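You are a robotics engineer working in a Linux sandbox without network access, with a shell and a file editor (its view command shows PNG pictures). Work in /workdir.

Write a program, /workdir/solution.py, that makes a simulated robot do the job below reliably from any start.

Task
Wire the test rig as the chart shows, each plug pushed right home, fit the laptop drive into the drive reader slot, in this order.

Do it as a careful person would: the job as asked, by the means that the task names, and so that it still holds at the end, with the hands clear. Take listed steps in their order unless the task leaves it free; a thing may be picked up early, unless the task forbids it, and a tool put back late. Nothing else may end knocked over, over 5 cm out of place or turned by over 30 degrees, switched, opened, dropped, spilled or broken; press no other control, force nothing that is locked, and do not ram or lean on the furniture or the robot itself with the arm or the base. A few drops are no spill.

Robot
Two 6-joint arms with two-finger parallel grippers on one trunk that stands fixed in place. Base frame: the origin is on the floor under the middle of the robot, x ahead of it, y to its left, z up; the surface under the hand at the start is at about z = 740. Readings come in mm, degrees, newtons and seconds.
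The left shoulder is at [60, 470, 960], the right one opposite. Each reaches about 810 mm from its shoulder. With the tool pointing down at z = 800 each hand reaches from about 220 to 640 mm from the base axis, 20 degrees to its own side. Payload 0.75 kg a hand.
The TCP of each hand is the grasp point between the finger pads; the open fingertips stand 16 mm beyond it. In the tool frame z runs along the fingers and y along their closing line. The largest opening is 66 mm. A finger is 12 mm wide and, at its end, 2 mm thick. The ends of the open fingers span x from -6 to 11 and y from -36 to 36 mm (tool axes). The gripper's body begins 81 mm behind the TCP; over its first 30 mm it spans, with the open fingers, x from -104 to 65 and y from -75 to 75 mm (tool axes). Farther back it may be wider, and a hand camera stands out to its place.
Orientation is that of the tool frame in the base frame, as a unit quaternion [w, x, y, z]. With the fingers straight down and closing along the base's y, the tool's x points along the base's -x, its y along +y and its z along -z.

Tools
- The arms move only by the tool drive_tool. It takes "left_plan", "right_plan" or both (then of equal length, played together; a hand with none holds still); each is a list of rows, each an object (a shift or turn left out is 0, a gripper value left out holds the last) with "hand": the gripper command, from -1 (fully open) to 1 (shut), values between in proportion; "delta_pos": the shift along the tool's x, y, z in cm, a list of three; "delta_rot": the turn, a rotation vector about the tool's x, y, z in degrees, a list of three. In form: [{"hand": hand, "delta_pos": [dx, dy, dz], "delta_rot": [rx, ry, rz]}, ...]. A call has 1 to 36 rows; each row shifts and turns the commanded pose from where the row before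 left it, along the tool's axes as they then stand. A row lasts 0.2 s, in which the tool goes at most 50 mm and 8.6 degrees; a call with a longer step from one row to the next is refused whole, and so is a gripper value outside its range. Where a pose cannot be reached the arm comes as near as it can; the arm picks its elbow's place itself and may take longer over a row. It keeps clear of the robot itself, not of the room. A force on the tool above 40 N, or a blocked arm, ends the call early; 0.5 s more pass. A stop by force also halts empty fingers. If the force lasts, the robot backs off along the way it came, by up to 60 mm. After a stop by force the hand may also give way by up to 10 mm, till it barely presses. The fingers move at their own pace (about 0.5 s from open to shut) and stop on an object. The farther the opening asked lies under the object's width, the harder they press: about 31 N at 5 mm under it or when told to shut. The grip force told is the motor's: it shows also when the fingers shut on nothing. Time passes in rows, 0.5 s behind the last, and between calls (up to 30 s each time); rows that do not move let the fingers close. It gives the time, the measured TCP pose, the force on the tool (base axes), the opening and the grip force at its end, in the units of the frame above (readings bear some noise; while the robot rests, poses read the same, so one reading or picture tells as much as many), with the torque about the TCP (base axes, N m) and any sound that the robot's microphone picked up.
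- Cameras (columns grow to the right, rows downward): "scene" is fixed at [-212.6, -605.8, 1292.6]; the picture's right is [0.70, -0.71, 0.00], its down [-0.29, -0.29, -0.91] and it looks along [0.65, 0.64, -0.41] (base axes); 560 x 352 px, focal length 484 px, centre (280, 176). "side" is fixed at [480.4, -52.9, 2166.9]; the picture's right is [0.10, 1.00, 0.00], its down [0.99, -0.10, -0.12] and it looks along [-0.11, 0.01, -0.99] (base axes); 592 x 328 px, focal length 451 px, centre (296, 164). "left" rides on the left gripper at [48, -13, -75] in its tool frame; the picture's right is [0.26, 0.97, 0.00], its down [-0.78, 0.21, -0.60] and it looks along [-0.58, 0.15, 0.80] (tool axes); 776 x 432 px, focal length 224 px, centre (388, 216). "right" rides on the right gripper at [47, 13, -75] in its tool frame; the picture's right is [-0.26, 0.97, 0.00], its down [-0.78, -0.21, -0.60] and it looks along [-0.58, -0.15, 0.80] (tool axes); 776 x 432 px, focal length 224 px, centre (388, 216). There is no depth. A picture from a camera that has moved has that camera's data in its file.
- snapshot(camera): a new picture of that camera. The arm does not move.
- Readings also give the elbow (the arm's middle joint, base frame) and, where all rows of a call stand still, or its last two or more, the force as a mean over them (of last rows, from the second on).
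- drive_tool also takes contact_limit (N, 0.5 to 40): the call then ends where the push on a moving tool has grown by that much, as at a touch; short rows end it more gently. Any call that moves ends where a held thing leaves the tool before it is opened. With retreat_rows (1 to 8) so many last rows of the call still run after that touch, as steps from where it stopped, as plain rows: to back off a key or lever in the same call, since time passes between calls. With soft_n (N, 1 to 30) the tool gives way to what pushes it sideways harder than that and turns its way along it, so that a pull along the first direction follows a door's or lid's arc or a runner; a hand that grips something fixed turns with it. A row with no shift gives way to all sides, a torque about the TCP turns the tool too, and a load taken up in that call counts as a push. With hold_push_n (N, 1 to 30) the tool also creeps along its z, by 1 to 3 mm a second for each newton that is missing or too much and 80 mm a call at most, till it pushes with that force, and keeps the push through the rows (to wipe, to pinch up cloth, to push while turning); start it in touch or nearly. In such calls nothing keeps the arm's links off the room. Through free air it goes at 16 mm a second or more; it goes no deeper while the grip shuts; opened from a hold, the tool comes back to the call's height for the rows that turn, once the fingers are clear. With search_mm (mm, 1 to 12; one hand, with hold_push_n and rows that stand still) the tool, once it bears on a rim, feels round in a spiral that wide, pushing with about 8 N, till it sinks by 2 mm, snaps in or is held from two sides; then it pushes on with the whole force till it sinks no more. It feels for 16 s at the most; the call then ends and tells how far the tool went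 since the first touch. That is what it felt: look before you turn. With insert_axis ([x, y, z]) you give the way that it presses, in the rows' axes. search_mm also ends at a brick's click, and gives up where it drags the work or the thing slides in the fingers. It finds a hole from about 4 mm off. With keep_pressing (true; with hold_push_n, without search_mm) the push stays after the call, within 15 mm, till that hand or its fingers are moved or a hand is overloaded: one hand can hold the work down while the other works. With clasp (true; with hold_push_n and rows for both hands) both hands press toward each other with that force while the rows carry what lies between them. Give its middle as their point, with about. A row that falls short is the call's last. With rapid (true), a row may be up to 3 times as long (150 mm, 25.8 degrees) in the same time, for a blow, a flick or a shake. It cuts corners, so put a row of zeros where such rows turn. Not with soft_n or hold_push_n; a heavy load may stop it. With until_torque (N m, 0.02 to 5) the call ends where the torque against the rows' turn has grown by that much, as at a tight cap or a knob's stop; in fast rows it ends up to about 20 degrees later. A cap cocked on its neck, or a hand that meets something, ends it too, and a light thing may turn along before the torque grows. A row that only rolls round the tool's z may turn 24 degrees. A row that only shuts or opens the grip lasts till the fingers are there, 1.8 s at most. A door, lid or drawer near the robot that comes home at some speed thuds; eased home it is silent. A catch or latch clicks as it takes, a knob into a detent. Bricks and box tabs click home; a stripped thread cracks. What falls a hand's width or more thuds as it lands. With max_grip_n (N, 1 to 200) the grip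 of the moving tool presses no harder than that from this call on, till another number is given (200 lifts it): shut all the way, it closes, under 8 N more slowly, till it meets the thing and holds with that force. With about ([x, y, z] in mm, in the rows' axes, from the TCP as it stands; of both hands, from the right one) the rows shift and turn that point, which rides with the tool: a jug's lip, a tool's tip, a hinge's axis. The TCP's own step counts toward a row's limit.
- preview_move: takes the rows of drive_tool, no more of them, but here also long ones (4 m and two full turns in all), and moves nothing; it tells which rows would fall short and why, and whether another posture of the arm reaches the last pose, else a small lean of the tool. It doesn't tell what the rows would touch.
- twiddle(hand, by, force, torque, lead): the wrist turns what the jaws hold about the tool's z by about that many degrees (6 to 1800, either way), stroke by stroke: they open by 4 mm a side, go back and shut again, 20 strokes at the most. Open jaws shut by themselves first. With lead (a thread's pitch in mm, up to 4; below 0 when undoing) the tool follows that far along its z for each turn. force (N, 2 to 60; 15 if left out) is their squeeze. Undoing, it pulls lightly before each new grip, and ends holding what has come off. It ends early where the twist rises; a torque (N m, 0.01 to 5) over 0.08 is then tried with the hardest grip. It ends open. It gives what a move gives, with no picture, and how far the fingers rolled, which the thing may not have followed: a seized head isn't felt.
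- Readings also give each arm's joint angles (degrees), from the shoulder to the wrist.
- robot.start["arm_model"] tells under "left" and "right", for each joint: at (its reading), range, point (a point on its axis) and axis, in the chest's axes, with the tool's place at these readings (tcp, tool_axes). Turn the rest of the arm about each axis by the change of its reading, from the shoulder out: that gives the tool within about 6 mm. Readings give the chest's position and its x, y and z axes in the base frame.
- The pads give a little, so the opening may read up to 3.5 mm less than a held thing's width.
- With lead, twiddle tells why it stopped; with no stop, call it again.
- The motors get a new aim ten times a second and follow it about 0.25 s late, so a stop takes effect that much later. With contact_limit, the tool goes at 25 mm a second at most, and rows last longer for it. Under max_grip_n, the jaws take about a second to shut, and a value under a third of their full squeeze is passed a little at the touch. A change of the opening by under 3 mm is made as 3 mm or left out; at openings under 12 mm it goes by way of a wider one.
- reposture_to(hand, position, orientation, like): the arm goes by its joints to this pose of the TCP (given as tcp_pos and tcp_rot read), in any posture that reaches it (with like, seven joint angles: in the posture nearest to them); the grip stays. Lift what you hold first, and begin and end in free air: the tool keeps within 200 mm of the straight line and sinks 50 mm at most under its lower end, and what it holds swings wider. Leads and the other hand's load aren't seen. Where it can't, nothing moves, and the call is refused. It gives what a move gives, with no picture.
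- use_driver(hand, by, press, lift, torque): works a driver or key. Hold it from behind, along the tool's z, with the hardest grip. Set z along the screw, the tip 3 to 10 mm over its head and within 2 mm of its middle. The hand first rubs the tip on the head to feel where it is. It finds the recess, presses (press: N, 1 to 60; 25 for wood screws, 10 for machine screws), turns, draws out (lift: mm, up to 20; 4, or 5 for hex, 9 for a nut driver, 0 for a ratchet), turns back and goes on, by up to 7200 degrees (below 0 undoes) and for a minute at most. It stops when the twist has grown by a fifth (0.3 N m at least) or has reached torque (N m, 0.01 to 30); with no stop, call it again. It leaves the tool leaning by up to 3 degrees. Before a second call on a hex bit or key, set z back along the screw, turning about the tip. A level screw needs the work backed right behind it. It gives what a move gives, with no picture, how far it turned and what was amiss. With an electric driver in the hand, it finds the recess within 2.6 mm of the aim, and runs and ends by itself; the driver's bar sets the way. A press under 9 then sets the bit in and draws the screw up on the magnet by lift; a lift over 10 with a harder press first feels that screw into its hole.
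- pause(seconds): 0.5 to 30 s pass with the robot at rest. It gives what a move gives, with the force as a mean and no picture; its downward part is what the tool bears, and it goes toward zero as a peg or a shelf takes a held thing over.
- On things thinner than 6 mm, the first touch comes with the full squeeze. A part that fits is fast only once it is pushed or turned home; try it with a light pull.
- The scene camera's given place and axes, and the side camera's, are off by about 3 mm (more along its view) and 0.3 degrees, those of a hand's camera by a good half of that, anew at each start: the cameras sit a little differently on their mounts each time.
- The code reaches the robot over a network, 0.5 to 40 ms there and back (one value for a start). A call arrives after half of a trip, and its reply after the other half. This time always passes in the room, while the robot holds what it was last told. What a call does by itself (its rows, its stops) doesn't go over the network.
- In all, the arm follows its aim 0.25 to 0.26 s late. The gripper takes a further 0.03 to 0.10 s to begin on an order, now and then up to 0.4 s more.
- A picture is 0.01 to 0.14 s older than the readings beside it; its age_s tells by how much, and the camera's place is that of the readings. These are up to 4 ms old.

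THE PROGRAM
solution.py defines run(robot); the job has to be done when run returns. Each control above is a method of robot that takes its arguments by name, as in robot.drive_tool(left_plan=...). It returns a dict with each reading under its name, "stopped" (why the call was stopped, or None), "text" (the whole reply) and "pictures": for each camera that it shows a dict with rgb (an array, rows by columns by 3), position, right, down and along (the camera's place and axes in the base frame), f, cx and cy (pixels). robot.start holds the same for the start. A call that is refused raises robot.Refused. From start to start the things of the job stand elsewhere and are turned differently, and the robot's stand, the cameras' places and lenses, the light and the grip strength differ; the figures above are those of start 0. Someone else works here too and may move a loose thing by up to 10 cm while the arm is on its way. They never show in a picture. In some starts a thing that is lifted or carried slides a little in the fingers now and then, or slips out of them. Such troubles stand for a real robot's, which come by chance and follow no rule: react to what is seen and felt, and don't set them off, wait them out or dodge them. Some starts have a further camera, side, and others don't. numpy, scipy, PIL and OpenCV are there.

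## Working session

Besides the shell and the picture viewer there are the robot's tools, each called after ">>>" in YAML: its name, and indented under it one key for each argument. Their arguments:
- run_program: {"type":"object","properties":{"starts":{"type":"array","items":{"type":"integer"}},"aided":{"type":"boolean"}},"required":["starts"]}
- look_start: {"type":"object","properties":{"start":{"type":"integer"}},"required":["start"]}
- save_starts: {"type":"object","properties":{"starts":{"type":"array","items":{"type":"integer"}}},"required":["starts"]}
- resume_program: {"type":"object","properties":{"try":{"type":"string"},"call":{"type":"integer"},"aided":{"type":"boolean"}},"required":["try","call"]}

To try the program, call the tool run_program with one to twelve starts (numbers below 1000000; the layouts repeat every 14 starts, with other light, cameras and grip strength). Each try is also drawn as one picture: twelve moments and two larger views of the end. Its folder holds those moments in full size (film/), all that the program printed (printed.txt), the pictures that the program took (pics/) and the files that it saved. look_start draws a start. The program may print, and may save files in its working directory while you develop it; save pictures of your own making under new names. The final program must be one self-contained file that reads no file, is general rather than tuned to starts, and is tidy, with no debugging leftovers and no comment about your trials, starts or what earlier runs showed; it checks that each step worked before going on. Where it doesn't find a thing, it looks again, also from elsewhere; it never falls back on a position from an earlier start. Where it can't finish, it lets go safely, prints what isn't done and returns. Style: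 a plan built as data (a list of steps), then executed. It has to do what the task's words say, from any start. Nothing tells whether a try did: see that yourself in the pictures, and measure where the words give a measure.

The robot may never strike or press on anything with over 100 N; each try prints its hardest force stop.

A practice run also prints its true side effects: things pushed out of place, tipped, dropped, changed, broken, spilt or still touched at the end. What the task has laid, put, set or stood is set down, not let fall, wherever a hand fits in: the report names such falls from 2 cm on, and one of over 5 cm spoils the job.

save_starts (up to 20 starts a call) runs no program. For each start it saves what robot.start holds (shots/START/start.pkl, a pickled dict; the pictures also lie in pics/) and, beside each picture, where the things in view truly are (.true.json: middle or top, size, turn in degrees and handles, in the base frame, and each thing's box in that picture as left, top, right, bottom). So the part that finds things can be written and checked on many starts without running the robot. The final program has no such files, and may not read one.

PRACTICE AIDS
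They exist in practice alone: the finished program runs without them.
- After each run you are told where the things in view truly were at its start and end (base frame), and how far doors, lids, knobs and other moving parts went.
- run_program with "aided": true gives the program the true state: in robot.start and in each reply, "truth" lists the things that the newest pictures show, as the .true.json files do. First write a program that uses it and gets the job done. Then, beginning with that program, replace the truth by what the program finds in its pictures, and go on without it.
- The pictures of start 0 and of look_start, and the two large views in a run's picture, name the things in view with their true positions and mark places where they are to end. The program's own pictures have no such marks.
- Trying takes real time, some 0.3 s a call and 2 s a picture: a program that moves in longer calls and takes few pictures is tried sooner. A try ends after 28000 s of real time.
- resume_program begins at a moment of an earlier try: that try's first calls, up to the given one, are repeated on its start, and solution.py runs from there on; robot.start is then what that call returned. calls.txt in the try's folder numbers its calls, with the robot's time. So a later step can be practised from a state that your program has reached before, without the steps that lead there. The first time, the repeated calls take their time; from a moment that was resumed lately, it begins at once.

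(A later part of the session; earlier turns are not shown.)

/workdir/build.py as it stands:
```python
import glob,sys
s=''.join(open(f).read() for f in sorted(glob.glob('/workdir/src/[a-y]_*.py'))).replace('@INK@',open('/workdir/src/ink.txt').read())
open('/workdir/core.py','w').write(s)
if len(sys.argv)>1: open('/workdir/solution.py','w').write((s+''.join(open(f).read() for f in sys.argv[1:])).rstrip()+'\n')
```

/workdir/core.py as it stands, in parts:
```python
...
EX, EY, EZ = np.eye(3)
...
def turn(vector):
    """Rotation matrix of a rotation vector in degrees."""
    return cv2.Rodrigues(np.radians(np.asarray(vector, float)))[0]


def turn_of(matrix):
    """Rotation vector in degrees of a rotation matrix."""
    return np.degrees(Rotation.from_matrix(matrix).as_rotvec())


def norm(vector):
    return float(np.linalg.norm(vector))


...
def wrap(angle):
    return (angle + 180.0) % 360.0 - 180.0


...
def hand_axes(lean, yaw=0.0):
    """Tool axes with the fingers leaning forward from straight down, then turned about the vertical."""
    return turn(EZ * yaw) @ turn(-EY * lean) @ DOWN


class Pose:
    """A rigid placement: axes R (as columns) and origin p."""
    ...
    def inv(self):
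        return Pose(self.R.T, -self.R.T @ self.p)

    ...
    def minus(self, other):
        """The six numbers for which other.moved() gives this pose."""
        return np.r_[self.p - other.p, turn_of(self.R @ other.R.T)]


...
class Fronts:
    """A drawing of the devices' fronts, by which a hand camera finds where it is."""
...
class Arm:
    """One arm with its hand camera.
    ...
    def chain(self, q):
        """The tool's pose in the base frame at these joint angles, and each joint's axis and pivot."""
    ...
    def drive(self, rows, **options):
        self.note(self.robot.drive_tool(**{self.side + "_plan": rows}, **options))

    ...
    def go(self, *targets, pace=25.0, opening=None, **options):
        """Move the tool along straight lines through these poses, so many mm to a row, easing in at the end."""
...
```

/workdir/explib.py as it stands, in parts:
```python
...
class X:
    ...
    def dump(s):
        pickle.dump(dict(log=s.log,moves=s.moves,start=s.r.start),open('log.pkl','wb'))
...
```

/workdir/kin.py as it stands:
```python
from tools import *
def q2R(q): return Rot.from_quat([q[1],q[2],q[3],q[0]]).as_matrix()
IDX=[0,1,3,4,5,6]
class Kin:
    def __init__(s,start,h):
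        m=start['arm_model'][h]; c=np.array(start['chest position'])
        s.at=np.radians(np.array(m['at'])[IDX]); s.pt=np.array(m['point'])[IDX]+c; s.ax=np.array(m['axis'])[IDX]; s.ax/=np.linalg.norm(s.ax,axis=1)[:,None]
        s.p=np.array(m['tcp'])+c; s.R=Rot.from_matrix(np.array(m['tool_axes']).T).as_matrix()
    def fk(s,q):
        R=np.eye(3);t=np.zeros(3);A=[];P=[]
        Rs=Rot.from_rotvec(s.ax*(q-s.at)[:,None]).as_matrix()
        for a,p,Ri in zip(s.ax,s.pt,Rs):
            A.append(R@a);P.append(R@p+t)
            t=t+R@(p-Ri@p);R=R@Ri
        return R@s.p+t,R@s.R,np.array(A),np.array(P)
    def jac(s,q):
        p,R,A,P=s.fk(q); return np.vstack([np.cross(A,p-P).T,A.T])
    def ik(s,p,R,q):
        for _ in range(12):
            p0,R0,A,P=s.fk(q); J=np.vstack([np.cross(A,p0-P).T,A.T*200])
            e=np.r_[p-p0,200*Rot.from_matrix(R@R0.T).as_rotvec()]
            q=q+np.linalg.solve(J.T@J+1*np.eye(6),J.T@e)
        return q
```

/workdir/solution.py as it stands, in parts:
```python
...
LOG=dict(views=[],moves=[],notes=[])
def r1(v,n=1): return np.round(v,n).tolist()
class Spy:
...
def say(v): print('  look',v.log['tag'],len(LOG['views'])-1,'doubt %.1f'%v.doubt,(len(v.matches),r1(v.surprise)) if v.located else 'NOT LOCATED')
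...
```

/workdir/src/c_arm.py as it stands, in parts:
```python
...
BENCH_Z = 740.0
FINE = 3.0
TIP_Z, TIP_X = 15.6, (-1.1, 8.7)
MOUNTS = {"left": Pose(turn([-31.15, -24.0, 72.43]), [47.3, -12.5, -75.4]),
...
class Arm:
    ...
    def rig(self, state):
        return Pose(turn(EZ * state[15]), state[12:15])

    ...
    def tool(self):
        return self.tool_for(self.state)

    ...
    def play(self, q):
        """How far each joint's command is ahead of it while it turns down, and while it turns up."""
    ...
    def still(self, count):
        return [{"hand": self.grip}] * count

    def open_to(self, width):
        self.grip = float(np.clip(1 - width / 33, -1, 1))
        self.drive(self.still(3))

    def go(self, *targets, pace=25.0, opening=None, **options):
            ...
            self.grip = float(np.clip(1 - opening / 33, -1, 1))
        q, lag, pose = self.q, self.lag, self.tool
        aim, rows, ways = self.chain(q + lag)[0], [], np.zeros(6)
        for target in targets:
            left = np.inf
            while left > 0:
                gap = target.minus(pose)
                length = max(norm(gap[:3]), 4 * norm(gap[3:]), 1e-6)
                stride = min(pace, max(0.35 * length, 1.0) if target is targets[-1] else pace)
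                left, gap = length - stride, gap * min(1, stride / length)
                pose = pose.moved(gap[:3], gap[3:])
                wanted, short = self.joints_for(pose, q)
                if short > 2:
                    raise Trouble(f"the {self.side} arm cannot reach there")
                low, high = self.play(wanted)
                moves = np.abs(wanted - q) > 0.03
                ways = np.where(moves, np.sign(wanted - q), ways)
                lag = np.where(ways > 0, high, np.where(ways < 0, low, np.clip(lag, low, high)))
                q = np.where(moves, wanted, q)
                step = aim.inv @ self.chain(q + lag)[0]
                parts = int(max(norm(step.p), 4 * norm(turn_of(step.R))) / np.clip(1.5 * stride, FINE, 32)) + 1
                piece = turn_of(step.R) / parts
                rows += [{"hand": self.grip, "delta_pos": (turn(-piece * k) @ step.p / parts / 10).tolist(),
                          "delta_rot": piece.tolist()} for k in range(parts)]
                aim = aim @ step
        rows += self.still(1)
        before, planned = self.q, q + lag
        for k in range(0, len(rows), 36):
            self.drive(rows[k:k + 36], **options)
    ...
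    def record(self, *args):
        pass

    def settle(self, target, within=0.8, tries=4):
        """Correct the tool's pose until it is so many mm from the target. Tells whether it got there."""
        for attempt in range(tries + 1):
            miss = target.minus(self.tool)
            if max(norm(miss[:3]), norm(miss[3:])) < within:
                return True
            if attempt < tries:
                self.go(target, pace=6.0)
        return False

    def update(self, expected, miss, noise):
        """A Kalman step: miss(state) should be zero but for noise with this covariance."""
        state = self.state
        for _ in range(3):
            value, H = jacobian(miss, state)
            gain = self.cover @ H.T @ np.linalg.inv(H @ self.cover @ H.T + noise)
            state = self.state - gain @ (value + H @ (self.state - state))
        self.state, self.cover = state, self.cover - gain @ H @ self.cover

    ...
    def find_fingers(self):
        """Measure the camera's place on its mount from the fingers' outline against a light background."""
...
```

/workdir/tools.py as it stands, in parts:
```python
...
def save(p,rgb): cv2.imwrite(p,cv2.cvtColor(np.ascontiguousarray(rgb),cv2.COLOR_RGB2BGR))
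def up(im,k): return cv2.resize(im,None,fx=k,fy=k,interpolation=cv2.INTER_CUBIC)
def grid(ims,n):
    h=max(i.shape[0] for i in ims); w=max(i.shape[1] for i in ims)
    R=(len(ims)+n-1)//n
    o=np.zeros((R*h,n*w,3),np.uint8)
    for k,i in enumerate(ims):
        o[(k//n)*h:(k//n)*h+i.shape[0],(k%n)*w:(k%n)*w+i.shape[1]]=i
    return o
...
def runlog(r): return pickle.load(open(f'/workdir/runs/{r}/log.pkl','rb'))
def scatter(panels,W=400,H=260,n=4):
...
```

>>> run_program:
  starts: [14]
  aided: true

```text
start 14: the program ran to its end; ended at 217 s after 96 calls; force stops 0; side effects: none; picture: runs/009_start14/film.png
truly, at the start (base frame, mm): black video lead middle [388.0, 305.0, 743.0]; black plug middle [475.0, 318.0, 745.0], turned -113.0 degrees; black plug middle [439.0, 233.0, 745.0], turned -113.0 degrees; red power lead middle [358.0, 151.0, 743.0]; red plug middle [446.0, 156.0, 746.0], turned -118.0 degrees; red plug middle [403.0, 75.0, 746.0], turned -118.0 degrees; blue usb lead middle [376.0, -166.0, 743.0]; blue plug middle [457.0, -129.0, 745.0], turned -94.0 degrees; blue plug middle [446.0, -215.0, 745.0], turned -94.0 degrees; green network lead middle [381.0, -209.0, 744.0]; green plug middle [466.0, -178.0, 746.0], turned -100.0 degrees; green plug middle [447.0, -268.0, 746.0], turned -100.0 degrees; laptop drive middle [448.0, -382.0, 795.0], turned -103.0 degrees; drive reader slot top [542.0, -195.0, 811.0], turned -90.0 degrees; wiring chart middle [696.0, 27.0, 873.0], turned -94.0 degrees; drive holder middle [448.0, -382.0, 753.0], turned -103.0 degrees
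truly, at the end (base frame, mm): black video lead middle [388.0, 305.0, 743.0]; black plug middle [475.0, 318.0, 745.0], turned -113.0 degrees; black plug middle [439.0, 233.0, 745.0], turned -113.0 degrees; red power lead middle [358.0, 151.0, 743.0]; red plug middle [446.0, 156.0, 746.0], turned -118.0 degrees; red plug middle [403.0, 75.0, 746.0], turned -118.0 degrees; blue usb lead middle [376.0, -166.0, 743.0]; blue plug middle [457.0, -129.0, 745.0], turned -94.0 degrees; blue plug middle [446.0, -215.0, 745.0], turned -94.0 degrees; green network lead middle [381.0, -209.0, 744.0]; green plug middle [466.0, -178.0, 746.0], turned -100.0 degrees; green plug middle [447.0, -268.0, 746.0], turned -100.0 degrees; laptop drive middle [448.0, -382.0, 795.0], turned -103.0 degrees; drive reader slot top [542.0, -195.0, 811.0], turned -90.0 degrees; wiring chart middle [696.0, 27.0, 873.0], turned -94.0 degrees; drive holder middle [448.0, -382.0, 753.0], turned -103.0 degrees
2.0 [[1.4, 5.5, 2.3, 0.4, 0.3, 1.2], [1.2, 5.2, 1.4, 0.3, 0.1, 1.2], [1.4, 5.3, 1.7, 0.3, 0.2, 1.2], [1.2, 5.2, 2.0, 0.4, 0.3, 1.2]]
5.0 [[2.3, 9.6, 6.6, 0.8, 0.3, 2.3], [2.1, 9.3, 1.4, 0.4, 0.2, 2.3], [2.1, 9.3, 1.6, 0.3, 0.2, 2.3], [2.1, 9.3, 2.0, 0.3, 0.2, 2.3]]
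```

```bash
cd /workdir; cat > tmp/m1.py <<'E'
import sys; sys.path.insert(0,'/workdir')
from tools import *
np.set_printoptions(precision=2,suppress=True,linewidth=200)
L=runlog(sys.argv[1])
for m in L['moves'][:40]:
    print(m['want']-m['before'] if np.abs(m['want']-m['before']).max()<3 else 'BIG '+str(m['ways']),'  err',m['got']-m['want'])
E
python tmp/m1.py 009_start14
```

```text
BIG [-1.  1.  1. -1.  1.  1.]   err [-0.1   0.34  0.04  0.17 -0.36  0.07]
[ 0.1  -0.32 -0.04 -0.17  0.37 -0.04]   err [ 0.32 -0.08 -0.31  0.46 -0.04 -0.67]
[-0.31  0.04  0.31 -0.46  0.03  0.65]   err [-0.17  0.15  0.4   0.63  0.12  0.32]
[ 0.17 -0.1  -0.38 -0.64 -0.07 -0.31]   err [ 0.15 -0.16 -0.33 -0.9  -0.14  0.75]
BIG [ 1.  1. -1.  1.  1. -1.]   err [-0.01  0.09 -0.05 -0.24  0.43  0.81]
[ 0.   -0.09  0.03  0.24 -0.43 -0.81]   err [-0.03 -0.09  0.13  0.81 -0.13 -1.01]
[ 0.03  0.08 -0.12 -0.77  0.13  1.  ]   err [-0.01 -0.04 -0.25 -0.2   0.11 -0.09]
[ 0.    0.03  0.26  0.17 -0.08  0.07]   err [-0.    0.09  0.4  -0.26 -0.24  0.85]
BIG [ 1.  1. -1.  1.  1.  1.]   err [-0.25 -0.39  0.2  -0.35 -0.49 -0.2 ]
[ 0.25  0.4  -0.21  0.35  0.5   0.2 ]   err [ 0.15  0.29 -0.48  0.02  0.53  0.04]
[-0.15 -0.28  0.48  0.   -0.53 -0.03]   err [-0.04 -0.08  0.33  0.04  0.08 -0.28]
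[ 0.03  0.07 -0.33 -0.05 -0.07  0.27]   err [ 0.02  0.   -0.32 -0.05 -0.21  0.3 ]
BIG [ 1. -1.  1. -1. -1.  1.]   err [ 0.12  0.12  0.1  -0.07  0.5  -0.18]
[-0.12 -0.13 -0.1   0.05 -0.5   0.18]   err [-0.06 -0.09  0.01  0.41 -0.22  0.07]
[ 0.06  0.08  0.   -0.39  0.2  -0.06]   err [ 0.02 -0.03 -0.19 -0.6  -0.21  0.08]
[ 0.    0.04  0.18  0.59  0.23 -0.08]   err [ 0.06  0.01  0.3  -0.33 -0.1   0.17]
BIG [-1. -1.  1. -1. -1.  1.]   err [ 0.14  0.2   0.04  0.25 -0.21  0.72]
[-0.14 -0.22 -0.03 -0.26  0.21 -0.68]   err [-0.22 -0.1  -0.22  0.63  0.02 -0.72]
[ 0.19  0.08  0.19 -0.62  0.    0.71]   err [ 0.21  0.    0.28 -0.08  0.01  0.48]
[-0.19  0.   -0.26  0.04  0.   -0.47]   err [-0.16  0.09 -0.21  0.39 -0.03 -0.72]
BIG [ 1.  1. -1.  1.  1.  1.]   err [-0.07 -0.29  0.29 -0.17 -0.55  0.03]
[ 0.07  0.27 -0.27  0.16  0.56  0.  ]   err [ 0.13  0.06 -0.12 -0.15  0.21  0.32]
[-0.11 -0.04  0.09  0.15 -0.18 -0.35]   err [-0.03 -0.01  0.11  0.13  0.38 -0.08]
[ 0.    0.   -0.1  -0.1  -0.39  0.07]   err [-0.03 -0.07 -0.42 -0.21  0.36  0.37]
BIG [ 1.  1. -1.  1. -1. -1.]   err [ 0.09  0.04  0.15  0.17  0.25 -0.13]
[-0.06  0.   -0.14 -0.13 -0.24  0.11]   err [-0.01  0.03  0.01 -0.27  0.04  0.19]
[ 0.   -0.05  0.    0.25 -0.07 -0.18]   err [-0.03  0.1  -0.16 -0.24  0.06  0.15]
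[ 0.03 -0.1   0.13  0.24 -0.06 -0.15]   err [-0.05  0.17  0.17 -0.1  -0.08  0.01]
BIG [-1. -1.  1. -1. -1.  1.]   err [ 0.05  2.53  0.06 -1.11  0.4   1.15]
[-0.03 -2.53 -0.03  1.1  -0.41 -1.15]   err [-0.17  0.05 -0.3   0.6  -0.27 -0.78]
[ 0.15 -0.03  0.27 -0.59  0.27  0.77]   err [ 0.   -0.24  0.38  0.24 -0.18 -0.22]
[ 0.    0.23 -0.37 -0.25  0.18  0.22]   err [ 0.1  -0.01 -0.12 -0.14  0.03  0.34]
BIG [-1.  1. -1.  1.  1.  1.]   err [-0.06  0.34 -0.36 -0.12  0.39  0.01]
[ 0.04 -0.32  0.36  0.12 -0.39  0.  ]   err [ 0.24 -0.19  0.39  0.29  0.15  0.32]
[-0.23  0.18 -0.37 -0.28 -0.14 -0.32]   err [-0.12  0.07 -0.44 -0.21 -0.23  0.19]
[ 0.09 -0.04  0.43  0.18  0.2  -0.18]   err [ 0.02 -0.11  0.34  0.48  0.12 -0.61]
BIG [ 1.  1. -1.  1.  1. -1.]   err [ 0.1   0.03 -0.32 -0.34  0.45  0.2 ]
[-0.09  0.    0.32  0.35 -0.44 -0.23]   err [ 0.03  0.05  0.23 -0.34 -0.27  0.16]
[-0.04 -0.05 -0.23  0.34  0.26 -0.16]   err [-0.09  0.01  0.1  -0.05 -0.2  -0.23]
[ 0.09  0.   -0.1   0.04  0.19  0.22]   err [-0.09 -0.03  0.08 -0.04 -0.19 -0.27]
```

```bash
cd /workdir; cat > e2.py <<'E'
def run(robot):
    robot=Spy(robot)
    try: body(robot)
    finally: dump(robot)
def body(robot):
    np.set_printoptions(precision=2,suppress=True,linewidth=200)
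    arm=Arm(robot,'right')
    arm.go(Pose(hand_axes(35),[-60,120,80]))
    D=[]; qc=arm.q+arm.lag; q0=arm.q; qc0=qc
    for j in (3,4,2,0,1):
      for amt,n,reps in ((.15,1,6),(-.15,1,6),(1,1,2),(-1,1,2),(1,10,2),(-1,10,2)):
        if j==1: amt*=2.5
        for _ in range(reps):
            rows=[]
            for k in range(n):
                a=arm.chain(qc)[0]; qc=qc+np.eye(6)[j]*amt/n; st=a.inv@arm.chain(qc)[0]
                rows.append({'delta_pos':(st.p/10).tolist(),'delta_rot':turn_of(st.R).tolist()})
            arm.drive(rows+[{}]); D.append((qc-qc0,arm.q-q0))
    LOG['D']=D
E
python build.py src/x_dbg.txt e2.py; python -c "import solution"
```

```text
(no output)
```

>>> run_program:
  starts: [14]
  aided: true

```text
start 14: the program ran to its end; ended at 135 s after 101 calls; force stops 0; side effects: none; picture: runs/010_start14/film.png
truly, at the start (base frame, mm): black video lead middle [388.0, 305.0, 743.0]; black plug middle [475.0, 318.0, 745.0], turned -113.0 degrees; black plug middle [439.0, 233.0, 745.0], turned -113.0 degrees; red power lead middle [358.0, 151.0, 743.0]; red plug middle [446.0, 156.0, 746.0], turned -118.0 degrees; red plug middle [403.0, 75.0, 746.0], turned -118.0 degrees; blue usb lead middle [376.0, -166.0, 743.0]; blue plug middle [457.0, -129.0, 745.0], turned -94.0 degrees; blue plug middle [446.0, -215.0, 745.0], turned -94.0 degrees; green network lead middle [381.0, -209.0, 744.0]; green plug middle [466.0, -178.0, 746.0], turned -100.0 degrees; green plug middle [447.0, -268.0, 746.0], turned -100.0 degrees; laptop drive middle [448.0, -382.0, 795.0], turned -103.0 degrees; drive reader slot top [542.0, -195.0, 811.0], turned -90.0 degrees; wiring chart middle [696.0, 27.0, 873.0], turned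 -94.0 degrees; drive holder middle [448.0, -382.0, 753.0], turned -103.0 degrees
truly, at the end (base frame, mm): black video lead middle [388.0, 305.0, 743.0]; black plug middle [475.0, 318.0, 745.0], turned -113.0 degrees; black plug middle [439.0, 233.0, 745.0], turned -113.0 degrees; red power lead middle [358.0, 151.0, 743.0]; red plug middle [446.0, 156.0, 746.0], turned -118.0 degrees; red plug middle [403.0, 75.0, 746.0], turned -118.0 degrees; blue usb lead middle [376.0, -166.0, 743.0]; blue plug middle [457.0, -129.0, 745.0], turned -94.0 degrees; blue plug middle [446.0, -215.0, 745.0], turned -94.0 degrees; green network lead middle [381.0, -209.0, 744.0]; green plug middle [466.0, -178.0, 746.0], turned -100.0 degrees; green plug middle [447.0, -268.0, 746.0], turned -100.0 degrees; laptop drive middle [448.0, -382.0, 795.0], turned -103.0 degrees; drive reader slot top [542.0, -195.0, 811.0], turned -90.0 degrees; wiring chart middle [696.0, 27.0, 873.0], turned -94.0 degrees; drive holder middle [448.0, -382.0, 753.0], turned -103.0 degrees
```

```bash
cd /workdir; cat > tmp/m3.py <<'E'
import sys; sys.path.insert(0,'/workdir')
from kin import *
L=runlog(sys.argv[1]); D=np.array(L['D']); t=np.arange(len(D))
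save('tmp/f.png',scatter([('q%d'%k,[(t,D[:,1,k]),(t,D[:,0,k])]) for k in range(6)],W=780,H=330,n=2))
E
python tmp/m3.py 010_start14
```

```text
(no output)
```

View /workdir/tmp/f.png

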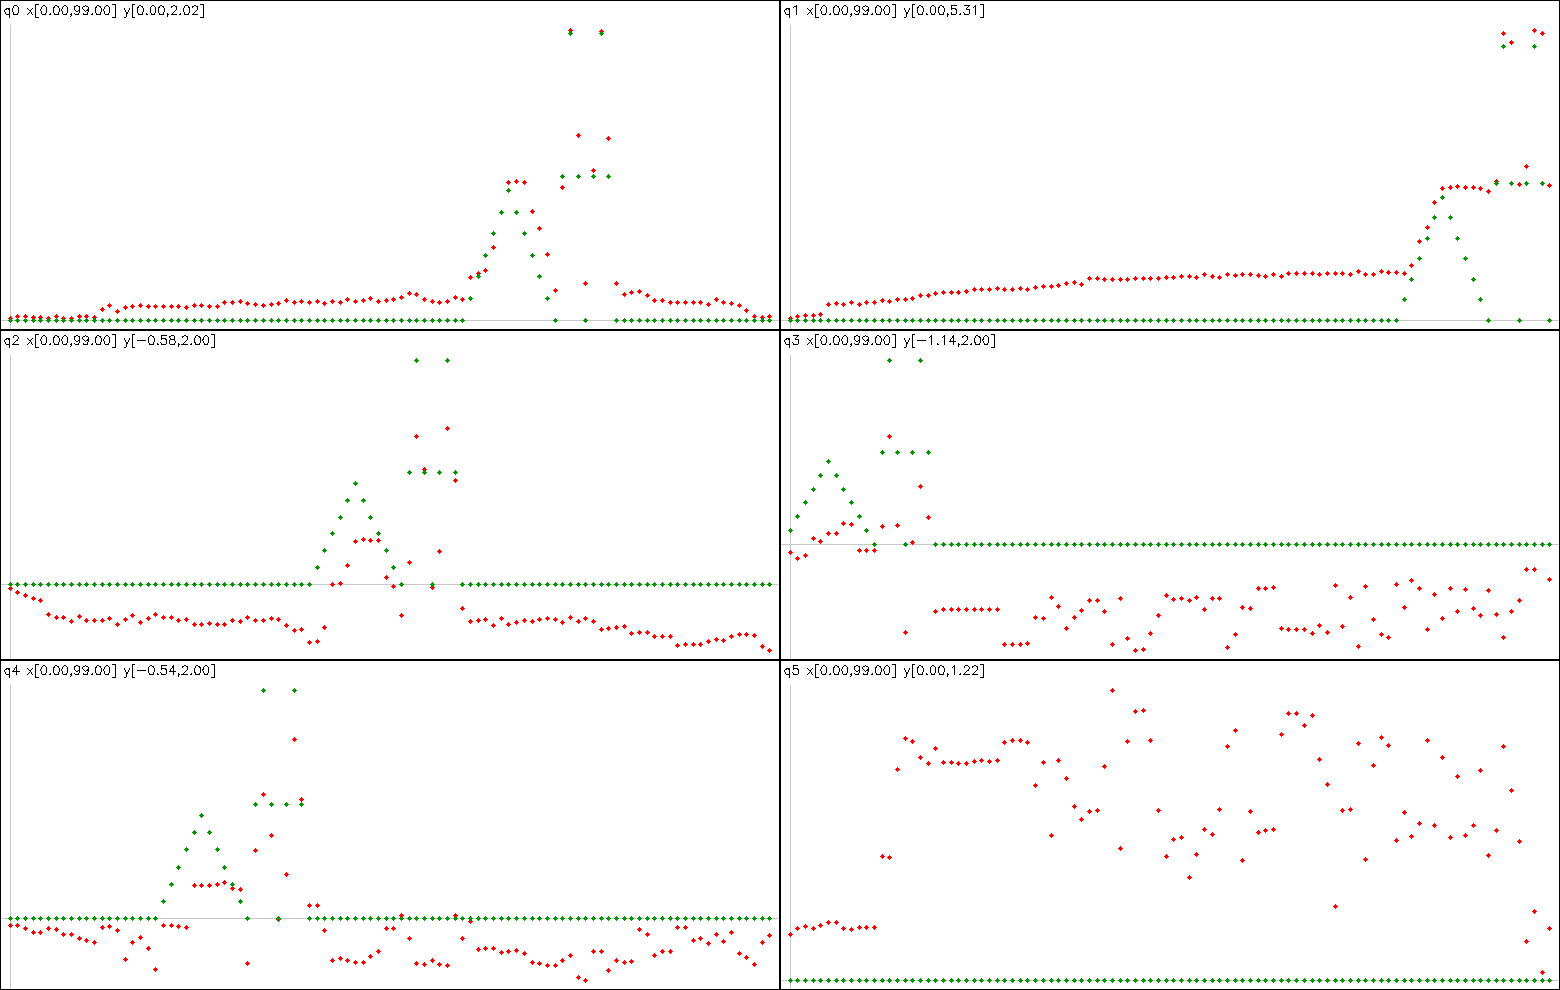

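```bash
cd /workdir; cat > e2.py <<'E'
def run(robot):
    robot=Spy(robot)
    try: body(robot)
    finally: dump(robot)
def body(robot):
    arm=Arm(robot,'right')
    arm.go(Pose(hand_axes(35),[-60,120,80]))
    D=[]; c=np.zeros(3); t0=arm.chain(arm.q)[0]
    for j in (0,1,2):
        for _ in range(32):
            d=np.eye(3)[j]*.1; c=c+d
            arm.drive([{'delta_rot':d.tolist()},{}]); t=t0.inv@arm.chain(arm.q)[0]; D.append((np.r_[0,0,0,c],t.minus(Pose())))
    LOG['D']=D
E
python build.py src/x_dbg.txt e2.py; python -c "import solution"
```

```text
(no output)
```

>>> run_program:
  starts: [14]
  aided: true

```text
start 14: the program ran to its end; ended at 95 s after 97 calls; force stops 0; side effects: none; picture: runs/011_start14/film.png
truly, at the start (base frame, mm): black video lead middle [388.0, 305.0, 743.0]; black plug middle [475.0, 318.0, 745.0], turned -113.0 degrees; black plug middle [439.0, 233.0, 745.0], turned -113.0 degrees; red power lead middle [358.0, 151.0, 743.0]; red plug middle [446.0, 156.0, 746.0], turned -118.0 degrees; red plug middle [403.0, 75.0, 746.0], turned -118.0 degrees; blue usb lead middle [376.0, -166.0, 743.0]; blue plug middle [457.0, -129.0, 745.0], turned -94.0 degrees; blue plug middle [446.0, -215.0, 745.0], turned -94.0 degrees; green network lead middle [381.0, -209.0, 744.0]; green plug middle [466.0, -178.0, 746.0], turned -100.0 degrees; green plug middle [447.0, -268.0, 746.0], turned -100.0 degrees; laptop drive middle [448.0, -382.0, 795.0], turned -103.0 degrees; drive reader slot top [542.0, -195.0, 811.0], turned -90.0 degrees; wiring chart middle [696.0, 27.0, 873.0], turned -94.0 degrees; drive holder middle [448.0, -382.0, 753.0], turned -103.0 degrees
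truly, at the end (base frame, mm): black video lead middle [388.0, 305.0, 743.0]; black plug middle [475.0, 318.0, 745.0], turned -113.0 degrees; black plug middle [439.0, 233.0, 745.0], turned -113.0 degrees; red power lead middle [358.0, 151.0, 743.0]; red plug middle [446.0, 156.0, 746.0], turned -118.0 degrees; red plug middle [403.0, 75.0, 746.0], turned -118.0 degrees; blue usb lead middle [376.0, -166.0, 743.0]; blue plug middle [457.0, -129.0, 745.0], turned -94.0 degrees; blue plug middle [446.0, -215.0, 745.0], turned -94.0 degrees; green network lead middle [381.0, -209.0, 744.0]; green plug middle [466.0, -178.0, 746.0], turned -100.0 degrees; green plug middle [447.0, -268.0, 746.0], turned -100.0 degrees; laptop drive middle [448.0, -382.0, 795.0], turned -103.0 degrees; drive reader slot top [542.0, -195.0, 811.0], turned -90.0 degrees; wiring chart middle [696.0, 27.0, 873.0], turned -94.0 degrees; drive holder middle [448.0, -382.0, 753.0], turned -103.0 degrees
```

```bash
cd /workdir; python tmp/m3.py 011_start14
```

```text
(no output)
```

View /workdir/tmp/f.png

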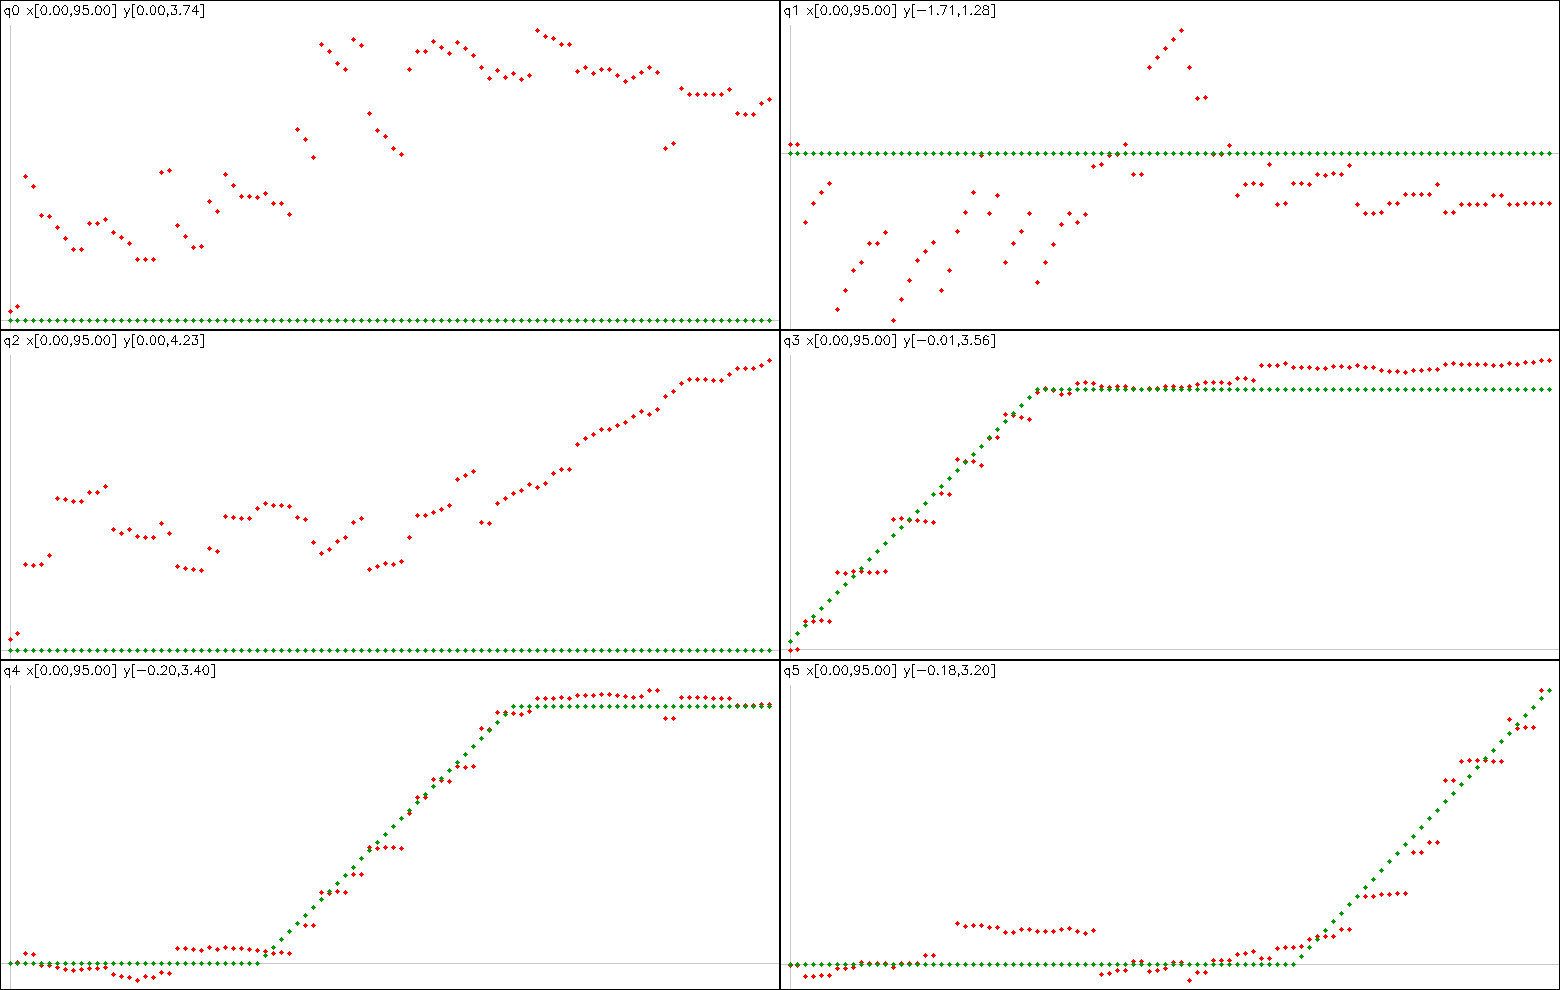

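```bash
cd /workdir; python - <<'E'
s=open('src/c_arm.py').read()
a=s.index('    def settle('); b=s.index('    def update(')
s=s[:a]+'''    def shift(self, vector, point=(0, 0, 0), care=(1, 1, 1), pace=1.5, **options):
        """Move a point that rides with the tool by a small step, without a commanded turn, which would jolt it."""
        pose, axes, pivots = self.chain(self.q)
        per_mm = np.linalg.inv(np.vstack([np.radians(np.cross(axes, pose.p - pivots)).T, axes.T]))[:, :3]
        true, axes, pivots = self.chain(self.q + self.state[:6])
        effect = np.radians(np.cross(axes, true(point) - pivots)) @ self.rig(self.state).R
        low, high = self.play(self.q)
        best, chance = np.asarray(vector, float), np.random.default_rng(0)
        for scatter in (8, 3, 1, 0.3):
            trials = np.vstack([best, best + scatter * chance.normal(size=(1500, 3))])
            lag = self.lag + trials @ per_mm.T
            moved = lag - np.clip(lag, low, high)
            cost = ((((moved @ effect - vector) * care) ** 2).sum(1) + 0.5 * ((moved @ axes) ** 2).sum(1)
                    + 0.005 * ((trials - vector) ** 2).sum(1))
            best = trials[np.argmin(cost)]
        count = min(int(norm(best) / pace) + 1, 34)
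        step = self.chain(self.q + self.lag)[0].R.T @ best / count / 10
        before, planned = self.q, self.q + self.lag + per_mm @ best
        self.drive([{"hand": self.grip, "delta_pos": step.tolist()}] * count + self.still(1), **options)
        ways = np.sign(per_mm @ best)
        edge = np.where(ways > 0, high, low)
        self.lag = np.where(ways * (self.q - before) > 0.1, edge, np.clip(planned - self.q, low, high))
        self.record(before, before + moved[np.argmin(cost)], planned, ways)

    def settle(self, place, point=(0, 0, 0), care=(1, 1, 1), within=0.6, tries=4):
        """Shift until a point that rides with the tool is so many mm from a place. Tells whether it got there."""
        for attempt in range(tries + 1):
            miss = place - self.tool(point)
            if norm(miss * care) < within:
                return True
            if attempt < tries:
                self.shift(miss, point, care)
        return False

'''+s[b:]
s=s.replace("FINE = 3.0\n","").replace("FINE, 32","6, 32").replace("max(0.35 * length, 1.0)","max(0.5 * length, 2.0)")
open('src/c_arm.py','w').write(s)
E
cat > e3.py <<'E'
def run(robot):
    robot=Spy(robot)
    try: body(robot)
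    finally: dump(robot)
def body(robot):
    fronts=Fronts(); arms={s:Arm(robot,s) for s in('left','right')}
    T={}
    for t in robot.start['truth']: T.setdefault(t['name'],[]).append(t)
    O=np.array([T['drive reader slot'][0]['top'][0]-37.4,T['drive reader slot'][0]['top'][1],740])
    def look(arm,tag):
        robot.tag=tag; v=arm.look(fronts); say(v); return v
    def brief(r): return [l for l in r['text'].split('\n') if not l.startswith(('left','right','chest','t:','truth'))]
    for side,jobs in (('left',(('black',51,11,11,20,[440,264]),('red',50,10,12,12,[329,222]))),('right',(('blue',49,11,10,16,[138,0]),('green',51,12,13,15,[96,-96])))):
        arm=arms[side]; y=220+arm.sign*230
        arm.go(Pose(hand_axes(72),[-110,y,330])); robot.tag='fingers'; arm.find_fingers()
        arm.go(Pose(hand_axes(50),[-80,y,130])); look(arm,'cal')
        arm.go(Pose(hand_axes(35),[-80,-O[1]+arm.sign*100,90])); look(arm,'cal')
        for col,L,nose,h,w,ys in jobs:
          for k,sy in enumerate(ys):
            t=sorted(T[col+' plug'],key=lambda t:-t['centre'][1])[k]
            for u in robot.last_truth:
                if u['name']==col+' plug' and norm(np.subtract(u['centre'],t['centre']))<45: t=u
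            yaw=wrap(t['yaw']+90); plug=Pose(turn(EZ*yaw),np.array(t['centre'])-O); plug.p[2]=h/2
            plug=plug@Pose(p=[L/2,0,0])   # origin at nose tip
            lean=30
            hold=Pose(hand_axes(lean),[-nose-14-4,0,19.5-h/2])
            G=plug@hold
            print('==',col,k,r1(plug.p),yaw)
            arm.go(G.moved([0,0,70]),G.moved([-5,0,30]),opening=w+18); look(arm,col+' above')
            arm.go(G.moved([0,0,7]),pace=10); look(arm,col+' near')
            o=[]
            for _ in range(2): arm.shift(G.p-arm.tool.p); o.append(r1(G.minus(arm.tool)))
            print(' down',o,r1(arm.force))
            look(arm,col+' down')
            arm.open_to(0); print(' grip',arm.opening,arm.reply[side+'_gripper_force'],r1(G.minus(arm.tool)))
            look(arm,col+' gripped'); held=arm.tool.inv@plug
            S=Pose(p=[0,sy,35])@hold
            arm.go(arm.tool.moved([-5,0,45]),S.moved([-45,0,15]),S.moved([-20,0,1])); look(arm,col+' pre')
            nosep=hold.inv.p; o=[]
            for x in (-14,-9,-5):
                arm.shift(np.array([x,sy,35])-arm.tool(nosep),nosep,(.3,1,1)); o.append(r1(arm.tool(nosep)-[0,sy,35]))
            print(' adv',o,r1(S.minus(arm.tool)[3:]),r1(arm.force)); look(arm,col+' close')
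            arm.drive(arm.still(4),hold_push_n=20,search_mm=5,insert_axis=(arm.tool.R.T@EX).tolist())
            print(' ins',r1(arm.tool(nosep)-[0,sy,35]),r1(arm.force),arm.opening,brief(arm.reply)); look(arm,col+' in')
            arm.open_to(w+12); print(' open',r1(arm.tool(nosep)-[0,sy,35]),r1(arm.force)); look(arm,col+' released')
            arm.go(arm.tool.moved([-10,0,30]),arm.tool.moved([-30,0,55])); look(arm,col+' after')
            print(' truth',[(r1(np.array(u['centre'])-O),u['yaw'],u['tilt']) for u in robot.last_truth if u['name']==col+' plug'])
        arm.go(Pose(hand_axes(35),[-110,-O[1]+arm.sign*330,200]))
E
python build.py src/x_dbg.txt e3.py; python -c "import solution"
```

```text
(no output)
```

>>> run_program:
  starts: [3]
  aided: true

```text
start 3: the program ran to its end; ended at 295 s after 182 calls; force stops 6, the hardest at 40 N; side effects: none; picture: runs/012_start3/film.png
truly, at the start (base frame, mm): black video lead middle [378.0, 200.0, 743.0]; black plug middle [430.0, 243.0, 745.0], turned -64.0 degrees; black plug middle [471.0, 160.0, 745.0], turned -64.0 degrees; red power lead middle [295.0, 96.0, 741.0]; red plug middle [357.0, 158.0, 746.0], turned -76.0 degrees; red plug middle [379.0, 70.0, 746.0], turned -76.0 degrees; blue usb lead middle [331.0, -32.0, 743.0]; blue plug middle [409.0, 7.0, 745.0], turned -95.0 degrees; blue plug middle [402.0, -85.0, 745.0], turned -95.0 degrees; green network lead middle [319.0, -212.0, 743.0]; green plug middle [405.0, -189.0, 746.0], turned -106.0 degrees; green plug middle [380.0, -278.0, 746.0], turned -106.0 degrees; laptop drive middle [455.0, -375.0, 795.0], turned -140.0 degrees; drive reader slot top [541.0, -195.0, 811.0], turned -90.0 degrees;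 drive holder middle [455.0, -375.0, 753.0], turned -140.0 degrees; wiring chart middle [718.0, -9.0, 873.0], turned -86.0 degrees
truly, at the end (base frame, mm): black video lead middle [410.0, 188.0, 755.0]; black plug middle [482.0, 245.0, 777.0], turned -90.0 degrees; black plug middle [469.0, 78.0, 745.0], turned -112.0 degrees; red power lead middle [428.0, -8.0, 752.0]; red plug middle [457.0, 99.0, 748.0], turned -76.0 degrees; red plug middle [416.0, -22.0, 746.0], turned 39.0 degrees; blue usb lead middle [384.0, -131.0, 744.0]; blue plug middle [386.0, -30.0, 745.0], turned -27.0 degrees; blue plug middle [476.0, -114.0, 745.0], turned -50.0 degrees; green network lead middle [398.0, -229.0, 755.0]; green plug middle [445.0, -123.0, 746.0], turned -48.0 degrees; green plug middle [487.0, -291.0, 778.0], turned -90.0 degrees; laptop drive middle [455.0, -375.0, 795.0], turned -140.0 degrees; drive reader slot top [541.0, -195.0, 811.0], turned -90.0 degrees; drive holder middle [455.0, -375.0, 753.0], turned -140.0 degrees; battery shell middle [346.0, -545.0, 747.0], turned -2.0 degrees
5.0], -22.0, 90), ([-28.6, 4.0, 7.0], -90.0, 82)]
== green 0 [-74.1, -1.0, 6.5] -16.0
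  look green above 60 doubt 2.8 (15, [0.2, -0.6, 0.2, 0.0, -0.0, -0.0])
  look green near 61 doubt 2.3 (17, [0.2, -0.3, 0.3, -0.0, 0.0, -0.0])
 down [[-1.3, -0.7, -1.1, 0.3, 0.4, 0.2], [0.7, 0.2, 0.2, 0.3, 0.3, 0.3]] [4.6, 5.0, 0.5]
  look green down 62 doubt 2.2 (16, [0.1, 0.2, 0.1, 0.0, 0.0, 0.0])
 grip 13.9 33.9 [0.9, -0.3, 0.7, 0.1, 0.4, -0.1]
  look green gripped 63 doubt 2.2 (11, [-0.1, -0.3, -0.1, -0.0, 0.0, 0.1])
  look green pre 64 doubt 3.8 (29, [-0.1, 0.0, -0.4, -0.0, -0.1, 0.0])
 adv [[-14.4, 0.7, 0.4], [-8.7, 0.7, -0.0], [-5.2, 0.9, -0.8]] [-0.3, -0.0, 0.3] [-10.0, -10.5, 2.8]
  look green close 65 doubt 2.4 (30, [-0.3, 0.0, 0.0, 0.0, -0.0, 0.1])
 ins [-5.0, 6.9, -2.2] [-26.8, 4.2, 3.5] 13.9 ['the right tool went since the first touch: [0.5, 1.9, 1.5]', 'stops so far: 5, the hardest at 40 N']
  look green in 66 doubt 2.3 (30, [-0.5, -0.5, 0.3, -0.0, -0.1, 0.0])
 open [20.6, -20.0, 0.4] [-10.1, 0.1, -1.2]
  look green released 67 doubt 2.3 (25, [0.2, 0.4, 0.3, 0.0, 0.0, -0.0])
  look green after 68 doubt 2.8 (75, [0.0, 0.2, -0.2, -0.0, 0.0, -0.0])
 truth [([-30.6, 105.0, 6.0], -83.0, 90), ([-116.6, -70.0, 6.0], -151.0, 90)]
== green 1 [-104.2, -92.3, 6.5] -61.0
  look green above 69 doubt 3.3 NOT LOCATED
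  look green near 70 doubt 3.5 NOT LOCATED
 down [[-0.6, 0.1, 0.2, 0.0, 0.2, 0.2], [-1.0, -1.0, -0.3, -0.1, 0.3, 0.1]] [-4.4, -7.1, 2.4]
  look green down 71 doubt 3.6 NOT LOCATED
 grip 13.9 32.9 [-0.7, -0.8, -0.6, 0.1, 0.2, 0.2]
  look green gripped 72 doubt 3.7 NOT LOCATED
  look green pre 73 doubt 5.4 (11, [-0.4, 0.2, -0.8, 0.0, -0.3, -0.1])
 adv [[-14.6, -0.3, -2.1], [-9.3, -1.4, 0.4], [-5.5, -0.0, -0.1]] [-0.5, -0.1, -0.4] [-9.3, -3.8, 4.8]
  look green close 74 doubt 2.5 (14, [0.1, 0.2, 0.3, 0.0, 0.1, 0.0])
 ins [11.7, 0.0, 1.2] [-4.7, -2.1, 5.3] 13.9 ['the right tool went since the first touch: [13.3, -0.3, 2.3]', 'heard: snap', 'stops so far: 6, the hardest at 40 N', 'stopped in row 4 (right hand): the force on the tool passed its limit at 40 N (the readings are from after the stop); the commanded pose is now the measured one']
  look green in 75 doubt 2.5 (16, [-0.0, 0.0, 0.2, 0.0, 0.1, 0.1])
 open [12.5, -0.3, 1.6] [1.4, 0.1, 1.3]
  look green released 76 doubt 2.2 (12, [0.3, -0.0, 0.3, -0.0, 0.1, 0.0])
  look green after 77 doubt 2.9 (33, [-0.1, -0.2, -0.1, 0.0, -0.1, 0.0])
 truth [([-58.6, 72.0, 6.0], -48.0, 90), ([-16.6, -96.0, 38.0], -90.0, 90)]
```

```bash
cd /workdir; grep -v "  look" runs/012_start3/printed.txt | cut -c1-330; cat >> tools.py <<'E'
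def rgb_of(d): return cv2.imdecode(d['png'],1)
def label(im,t):
    im=np.ascontiguousarray(im); cv2.putText(im,t,(4,16),0,.55,(255,255,0),2); return im
E
cat > tmp/v4.py <<'E'
import sys; sys.path.insert(0,'/workdir')
from tools import *
L=runlog(sys.argv[1]); V=L['views']; ids=eval(sys.argv[2]); k=float(sys.argv[3]) if len(sys.argv)>3 else 1; n=int(sys.argv[4]) if len(sys.argv)>4 else 2
def crop(d):
    im=rgb_of(d)
    if k>1: im=up(im[70:270,268:508][::-1,::-1],k)
    else: im=im[::-1,::-1]
    return (255*(im/255.)**.75).astype('u1')
save('tmp/f.png',grid([label(crop(V[i]),f"{i} {V[i]['tag']}") for i in ids],n))
E
python tmp/v4.py 012_start3 "[5,6,7,8,9,10,11,12]" 1 2
```

```text
== black 0 [-50.7, 449.2, 5.5] 26.0
 down [[1.8, -0.1, 0.5, 0.5, 0.8, 0.1], [1.1, -1.8, 1.7, 0.5, 0.7, 0.2]] [0.5, -3.9, 1.9]
 grip 18.9 32.4 [0.8, -2.1, 1.6, 0.5, 0.9, 0.2]
 adv [[-12.6, -2.2, 1.0], [-8.9, 1.1, 0.6], [-5.3, -1.4, 0.3]] [0.5, -0.1, -0.0] [-8.8, 3.9, 5.1]
 ins [4.0, -1.3, -0.9] [-5.2, 3.4, 2.9] 18.9 ['the left tool went since the first touch: [7.3, -0.1, -0.7]', 'heard: snap', 'stops so far: 1, the hardest at 40 N', 'stopped in row 4 (left hand): the force on the tool passed its limit at 40 N (the readings are from after the stop); the commanded pose is now the measured one']
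 open [4.3, -1.9, -0.7] [2.1, -3.0, 0.8]
 truth [([-21.6, 440.0, 37.0], -90.0, 92), ([-32.6, 360.0, 5.0], -81.0, 90)]
== black 1 [-7.4, 364.0, 5.5] 9.0
 down [[0.4, -1.2, 1.1, 0.5, 0.8, -0.2], [-0.2, 0.6, 0.3, 0.2, 0.3, -0.1]] [-6.9, 7.3, 3.5]
 grip 18.9 32.7 [-0.4, 1.0, 0.1, 0.4, 0.3, -0.0]
 adv [[-13.6, -0.3, 0.4], [-9.1, 0.6, 0.8], [-5.0, 0.5, 0.1]] [0.2, 0.1, 0.3] [-7.8, 10.8, 2.4]
 ins [19.2, 0.9, 11.0] [4.9, -7.6, -0.2] 18.9 ['the left tool went since the first touch: [24.4, 3.3, 15.0]', 'stops so far: 2, the hardest at 40 N', 'stopped in row 4 (left hand): the force on the tool passed its limit at 40 N (the readings are from after the stop); the commanded pose is now the measured one']
 open [19.2, 1.3, 11.2] [-0.3, 0.8, 0.2]
 truth [([-21.6, 440.0, 37.0], -90.0, 92), ([-32.6, 275.0, 5.0], -114.0, 90)]
== red 0 [-122.2, 358.6, 6.0] 13.0
 down [[-0.4, 1.2, -1.1, 0.0, 0.3, -0.4], [1.7, -1.2, 1.2, 0.0, 0.3, -0.3]] [3.2, -4.2, -0.3]
 grip 10.5 32.6 [2.7, -0.8, 1.4, -0.1, 0.2, -0.1]
 adv [[-13.9, -0.0, 0.1], [-8.8, -0.2, -0.3], [-5.8, -0.1, 0.6]] [0.7, -0.2, -0.2] [-8.5, 7.9, 3.2]
 ins [1.9, -1.1, -3.4] [1.4, -3.8, 3.4] 10.8 ['the left tool went since the first touch: [5.6, -1.6, -1.4]', 'stops so far: 3, the hardest at 40 N', 'stopped in row 4 (left hand): the force on the tool passed its limit at 40 N (the readings are from after the stop); the commanded pose is now the measured one']
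 open [2.4, -1.5, -3.4] [4.2, -4.3, 0.1]
 truth [([-24.6, 328.0, 36.0], -87.0, 94), ([-105.6, 247.0, 6.0], -106.0, 90)]
== red 1 [-81.6, 240.1, 6.0] -16.0
 down [[-1.0, 0.4, 0.1, 0.7, 0.5, -0.0], [0.4, -0.6, 1.3, 0.5, 0.2, -0.2]] [-2.7, 4.7, 2.8]
 grip 10.8 33.2 [0.6, -0.4, 2.0, 0.7, 0.2, -0.1]
 adv [[-13.9, -1.2, 0.6], [-8.7, -0.4, -0.1], [-5.7, 0.6, 0.3]] [0.3, -0.0, -0.0] [-9.6, 12.2, 1.5]
 ins [1.5, -1.1, -3.8] [6.2, -9.3, 1.7] 10.8 ['the left tool went since the first touch: [3.4, -0.7, -2.6]', 'stops so far: 4, the hardest at 40 N', 'stopped in row 4 (left hand): the force on the tool passed its limit at 40 N (the readings are from after the stop); the commanded pose is now the measured one']
 open [0.8, -1.0, -4.5] [6.5, -9.3, -0.9]
 truth [([-24.6, 328.0, 36.0], -88.0, 94), ([-24.6, 222.0, 36.0], -88.0, 95)]
== blue 0 [-70.2, 199.9, 5.0] -5.0
 down [[-0.9, -0.1, 0.8, 0.3, -0.1, 0.3], [-1.0, -0.5, 0.2, 0.3, -0.0, 0.3]] [-2.5, -6.0, 0.9]
 grip 14.9 32.7 [-0.6, -1.0, -0.3, 0.3, 0.2, 0.3]
 adv [[-16.0, -1.4, -0.7], [-8.7, 0.5, 0.9], [-6.0, -0.3, 0.2]] [-0.4, 0.1, -0.5] [-9.6, -11.3, 4.0]
 ins [17.6, 0.4, -5.7] [-2.9, -1.8, 4.2] 2.5 ['the right tool went since the first touch: [2.8, -1.2, -2.4]', 'stops so far: 5, the hardest at 40 N', 'stopped in row 4 (right hand): the force on the tool passed its limit at 40 N (the readings are from after the stop); the commanded pose is now the measured one']
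 open [15.2, -0.9, -6.6] [-5.6, -4.9, 1.2]
 truth [([-95.6, 202.0, 5.0], -95.0, 90), ([-101.6, 110.0, 5.0], -95.0, 90)]
== blue 1 [-77.2, 107.9, 5.0] -5.0
 down [[0.0, -0.3, 0.7, -0.1, 0.0, 0.2], [1.1, -1.4, 0.6, 0.0, -0.1, -0.1]] [-4.5, -8.6, 1.1]
 grip 14.9 33.4 [1.4, -1.8, 0.2, -0.1, -0.0, 0.1]
 adv [[-15.6, -0.2, -1.1], [-9.3, 0.1, -0.1], [-5.3, -1.0, -0.3]] [-0.1, -0.3, -0.3] [-8.9, -7.4, 3.1]
 ins [-4.1, 0.5, -4.4] [-20.3, -13.4, 4.0] 14.9 ['the right tool went since the first touch: [1.9, 0.0, -1.0]', 'stops so far: 5, the hardest at 40 N']
 open [1.6, 2.2, -0.5] [-6.9, -4.8, 2.4]
 truth [([-118.6, 171.0, 5.0], -22.0, 90), ([-28.6, 4.0, 7.0], -90.0, 82)]
== green 0 [-74.1, -1.0, 6.5] -16.0
 down [[-1.3, -0.7, -1.1, 0.3, 0.4, 0.2], [0.7, 0.2, 0.2, 0.3, 0.3, 0.3]] [4.6, 5.0, 0.5]
 grip 13.9 33.9 [0.9, -0.3, 0.7, 0.1, 0.4, -0.1]
 adv [[-14.4, 0.7, 0.4], [-8.7, 0.7, -0.0], [-5.2, 0.9, -0.8]] [-0.3, -0.0, 0.3] [-10.0, -10.5, 2.8]
 ins [-5.0, 6.9, -2.2] [-26.8, 4.2, 3.5] 13.9 ['the right tool went since the first touch: [0.5, 1.9, 1.5]', 'stops so far: 5, the hardest at 40 N']
 open [20.6, -20.0, 0.4] [-10.1, 0.1, -1.2]
 truth [([-30.6, 105.0, 6.0], -83.0, 90), ([-116.6, -70.0, 6.0], -151.0, 90)]
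== green 1 [-104.2, -92.3, 6.5] -61.0
 down [[-0.6, 0.1, 0.2, 0.0, 0.2, 0.2], [-1.0, -1.0, -0.3, -0.1, 0.3, 0.1]] [-4.4, -7.1, 2.4]
 grip 13.9 32.9 [-0.7, -0.8, -0.6, 0.1, 0.2, 0.2]
 adv [[-14.6, -0.3, -2.1], [-9.3, -1.4, 0.4], [-5.5, -0.0, -0.1]] [-0.5, -0.1, -0.4] [-9.3, -3.8, 4.8]
 ins [11.7, 0.0, 1.2] [-4.7, -2.1, 5.3] 13.9 ['the right tool went since the first touch: [13.3, -0.3, 2.3]', 'heard: snap', 'stops so far: 6, the hardest at 40 N', 'stopped in row 4 (right hand): the force on the tool passed its limit at 40 N (the readings are from after the stop); the commanded pose is now the measured one']
 open [12.5, -0.3, 1.6] [1.4, 0.1, 1.3]
 truth [([-58.6, 72.0, 6.0], -48.0, 90), ([-16.6, -96.0, 38.0], -90.0, 90)]
```

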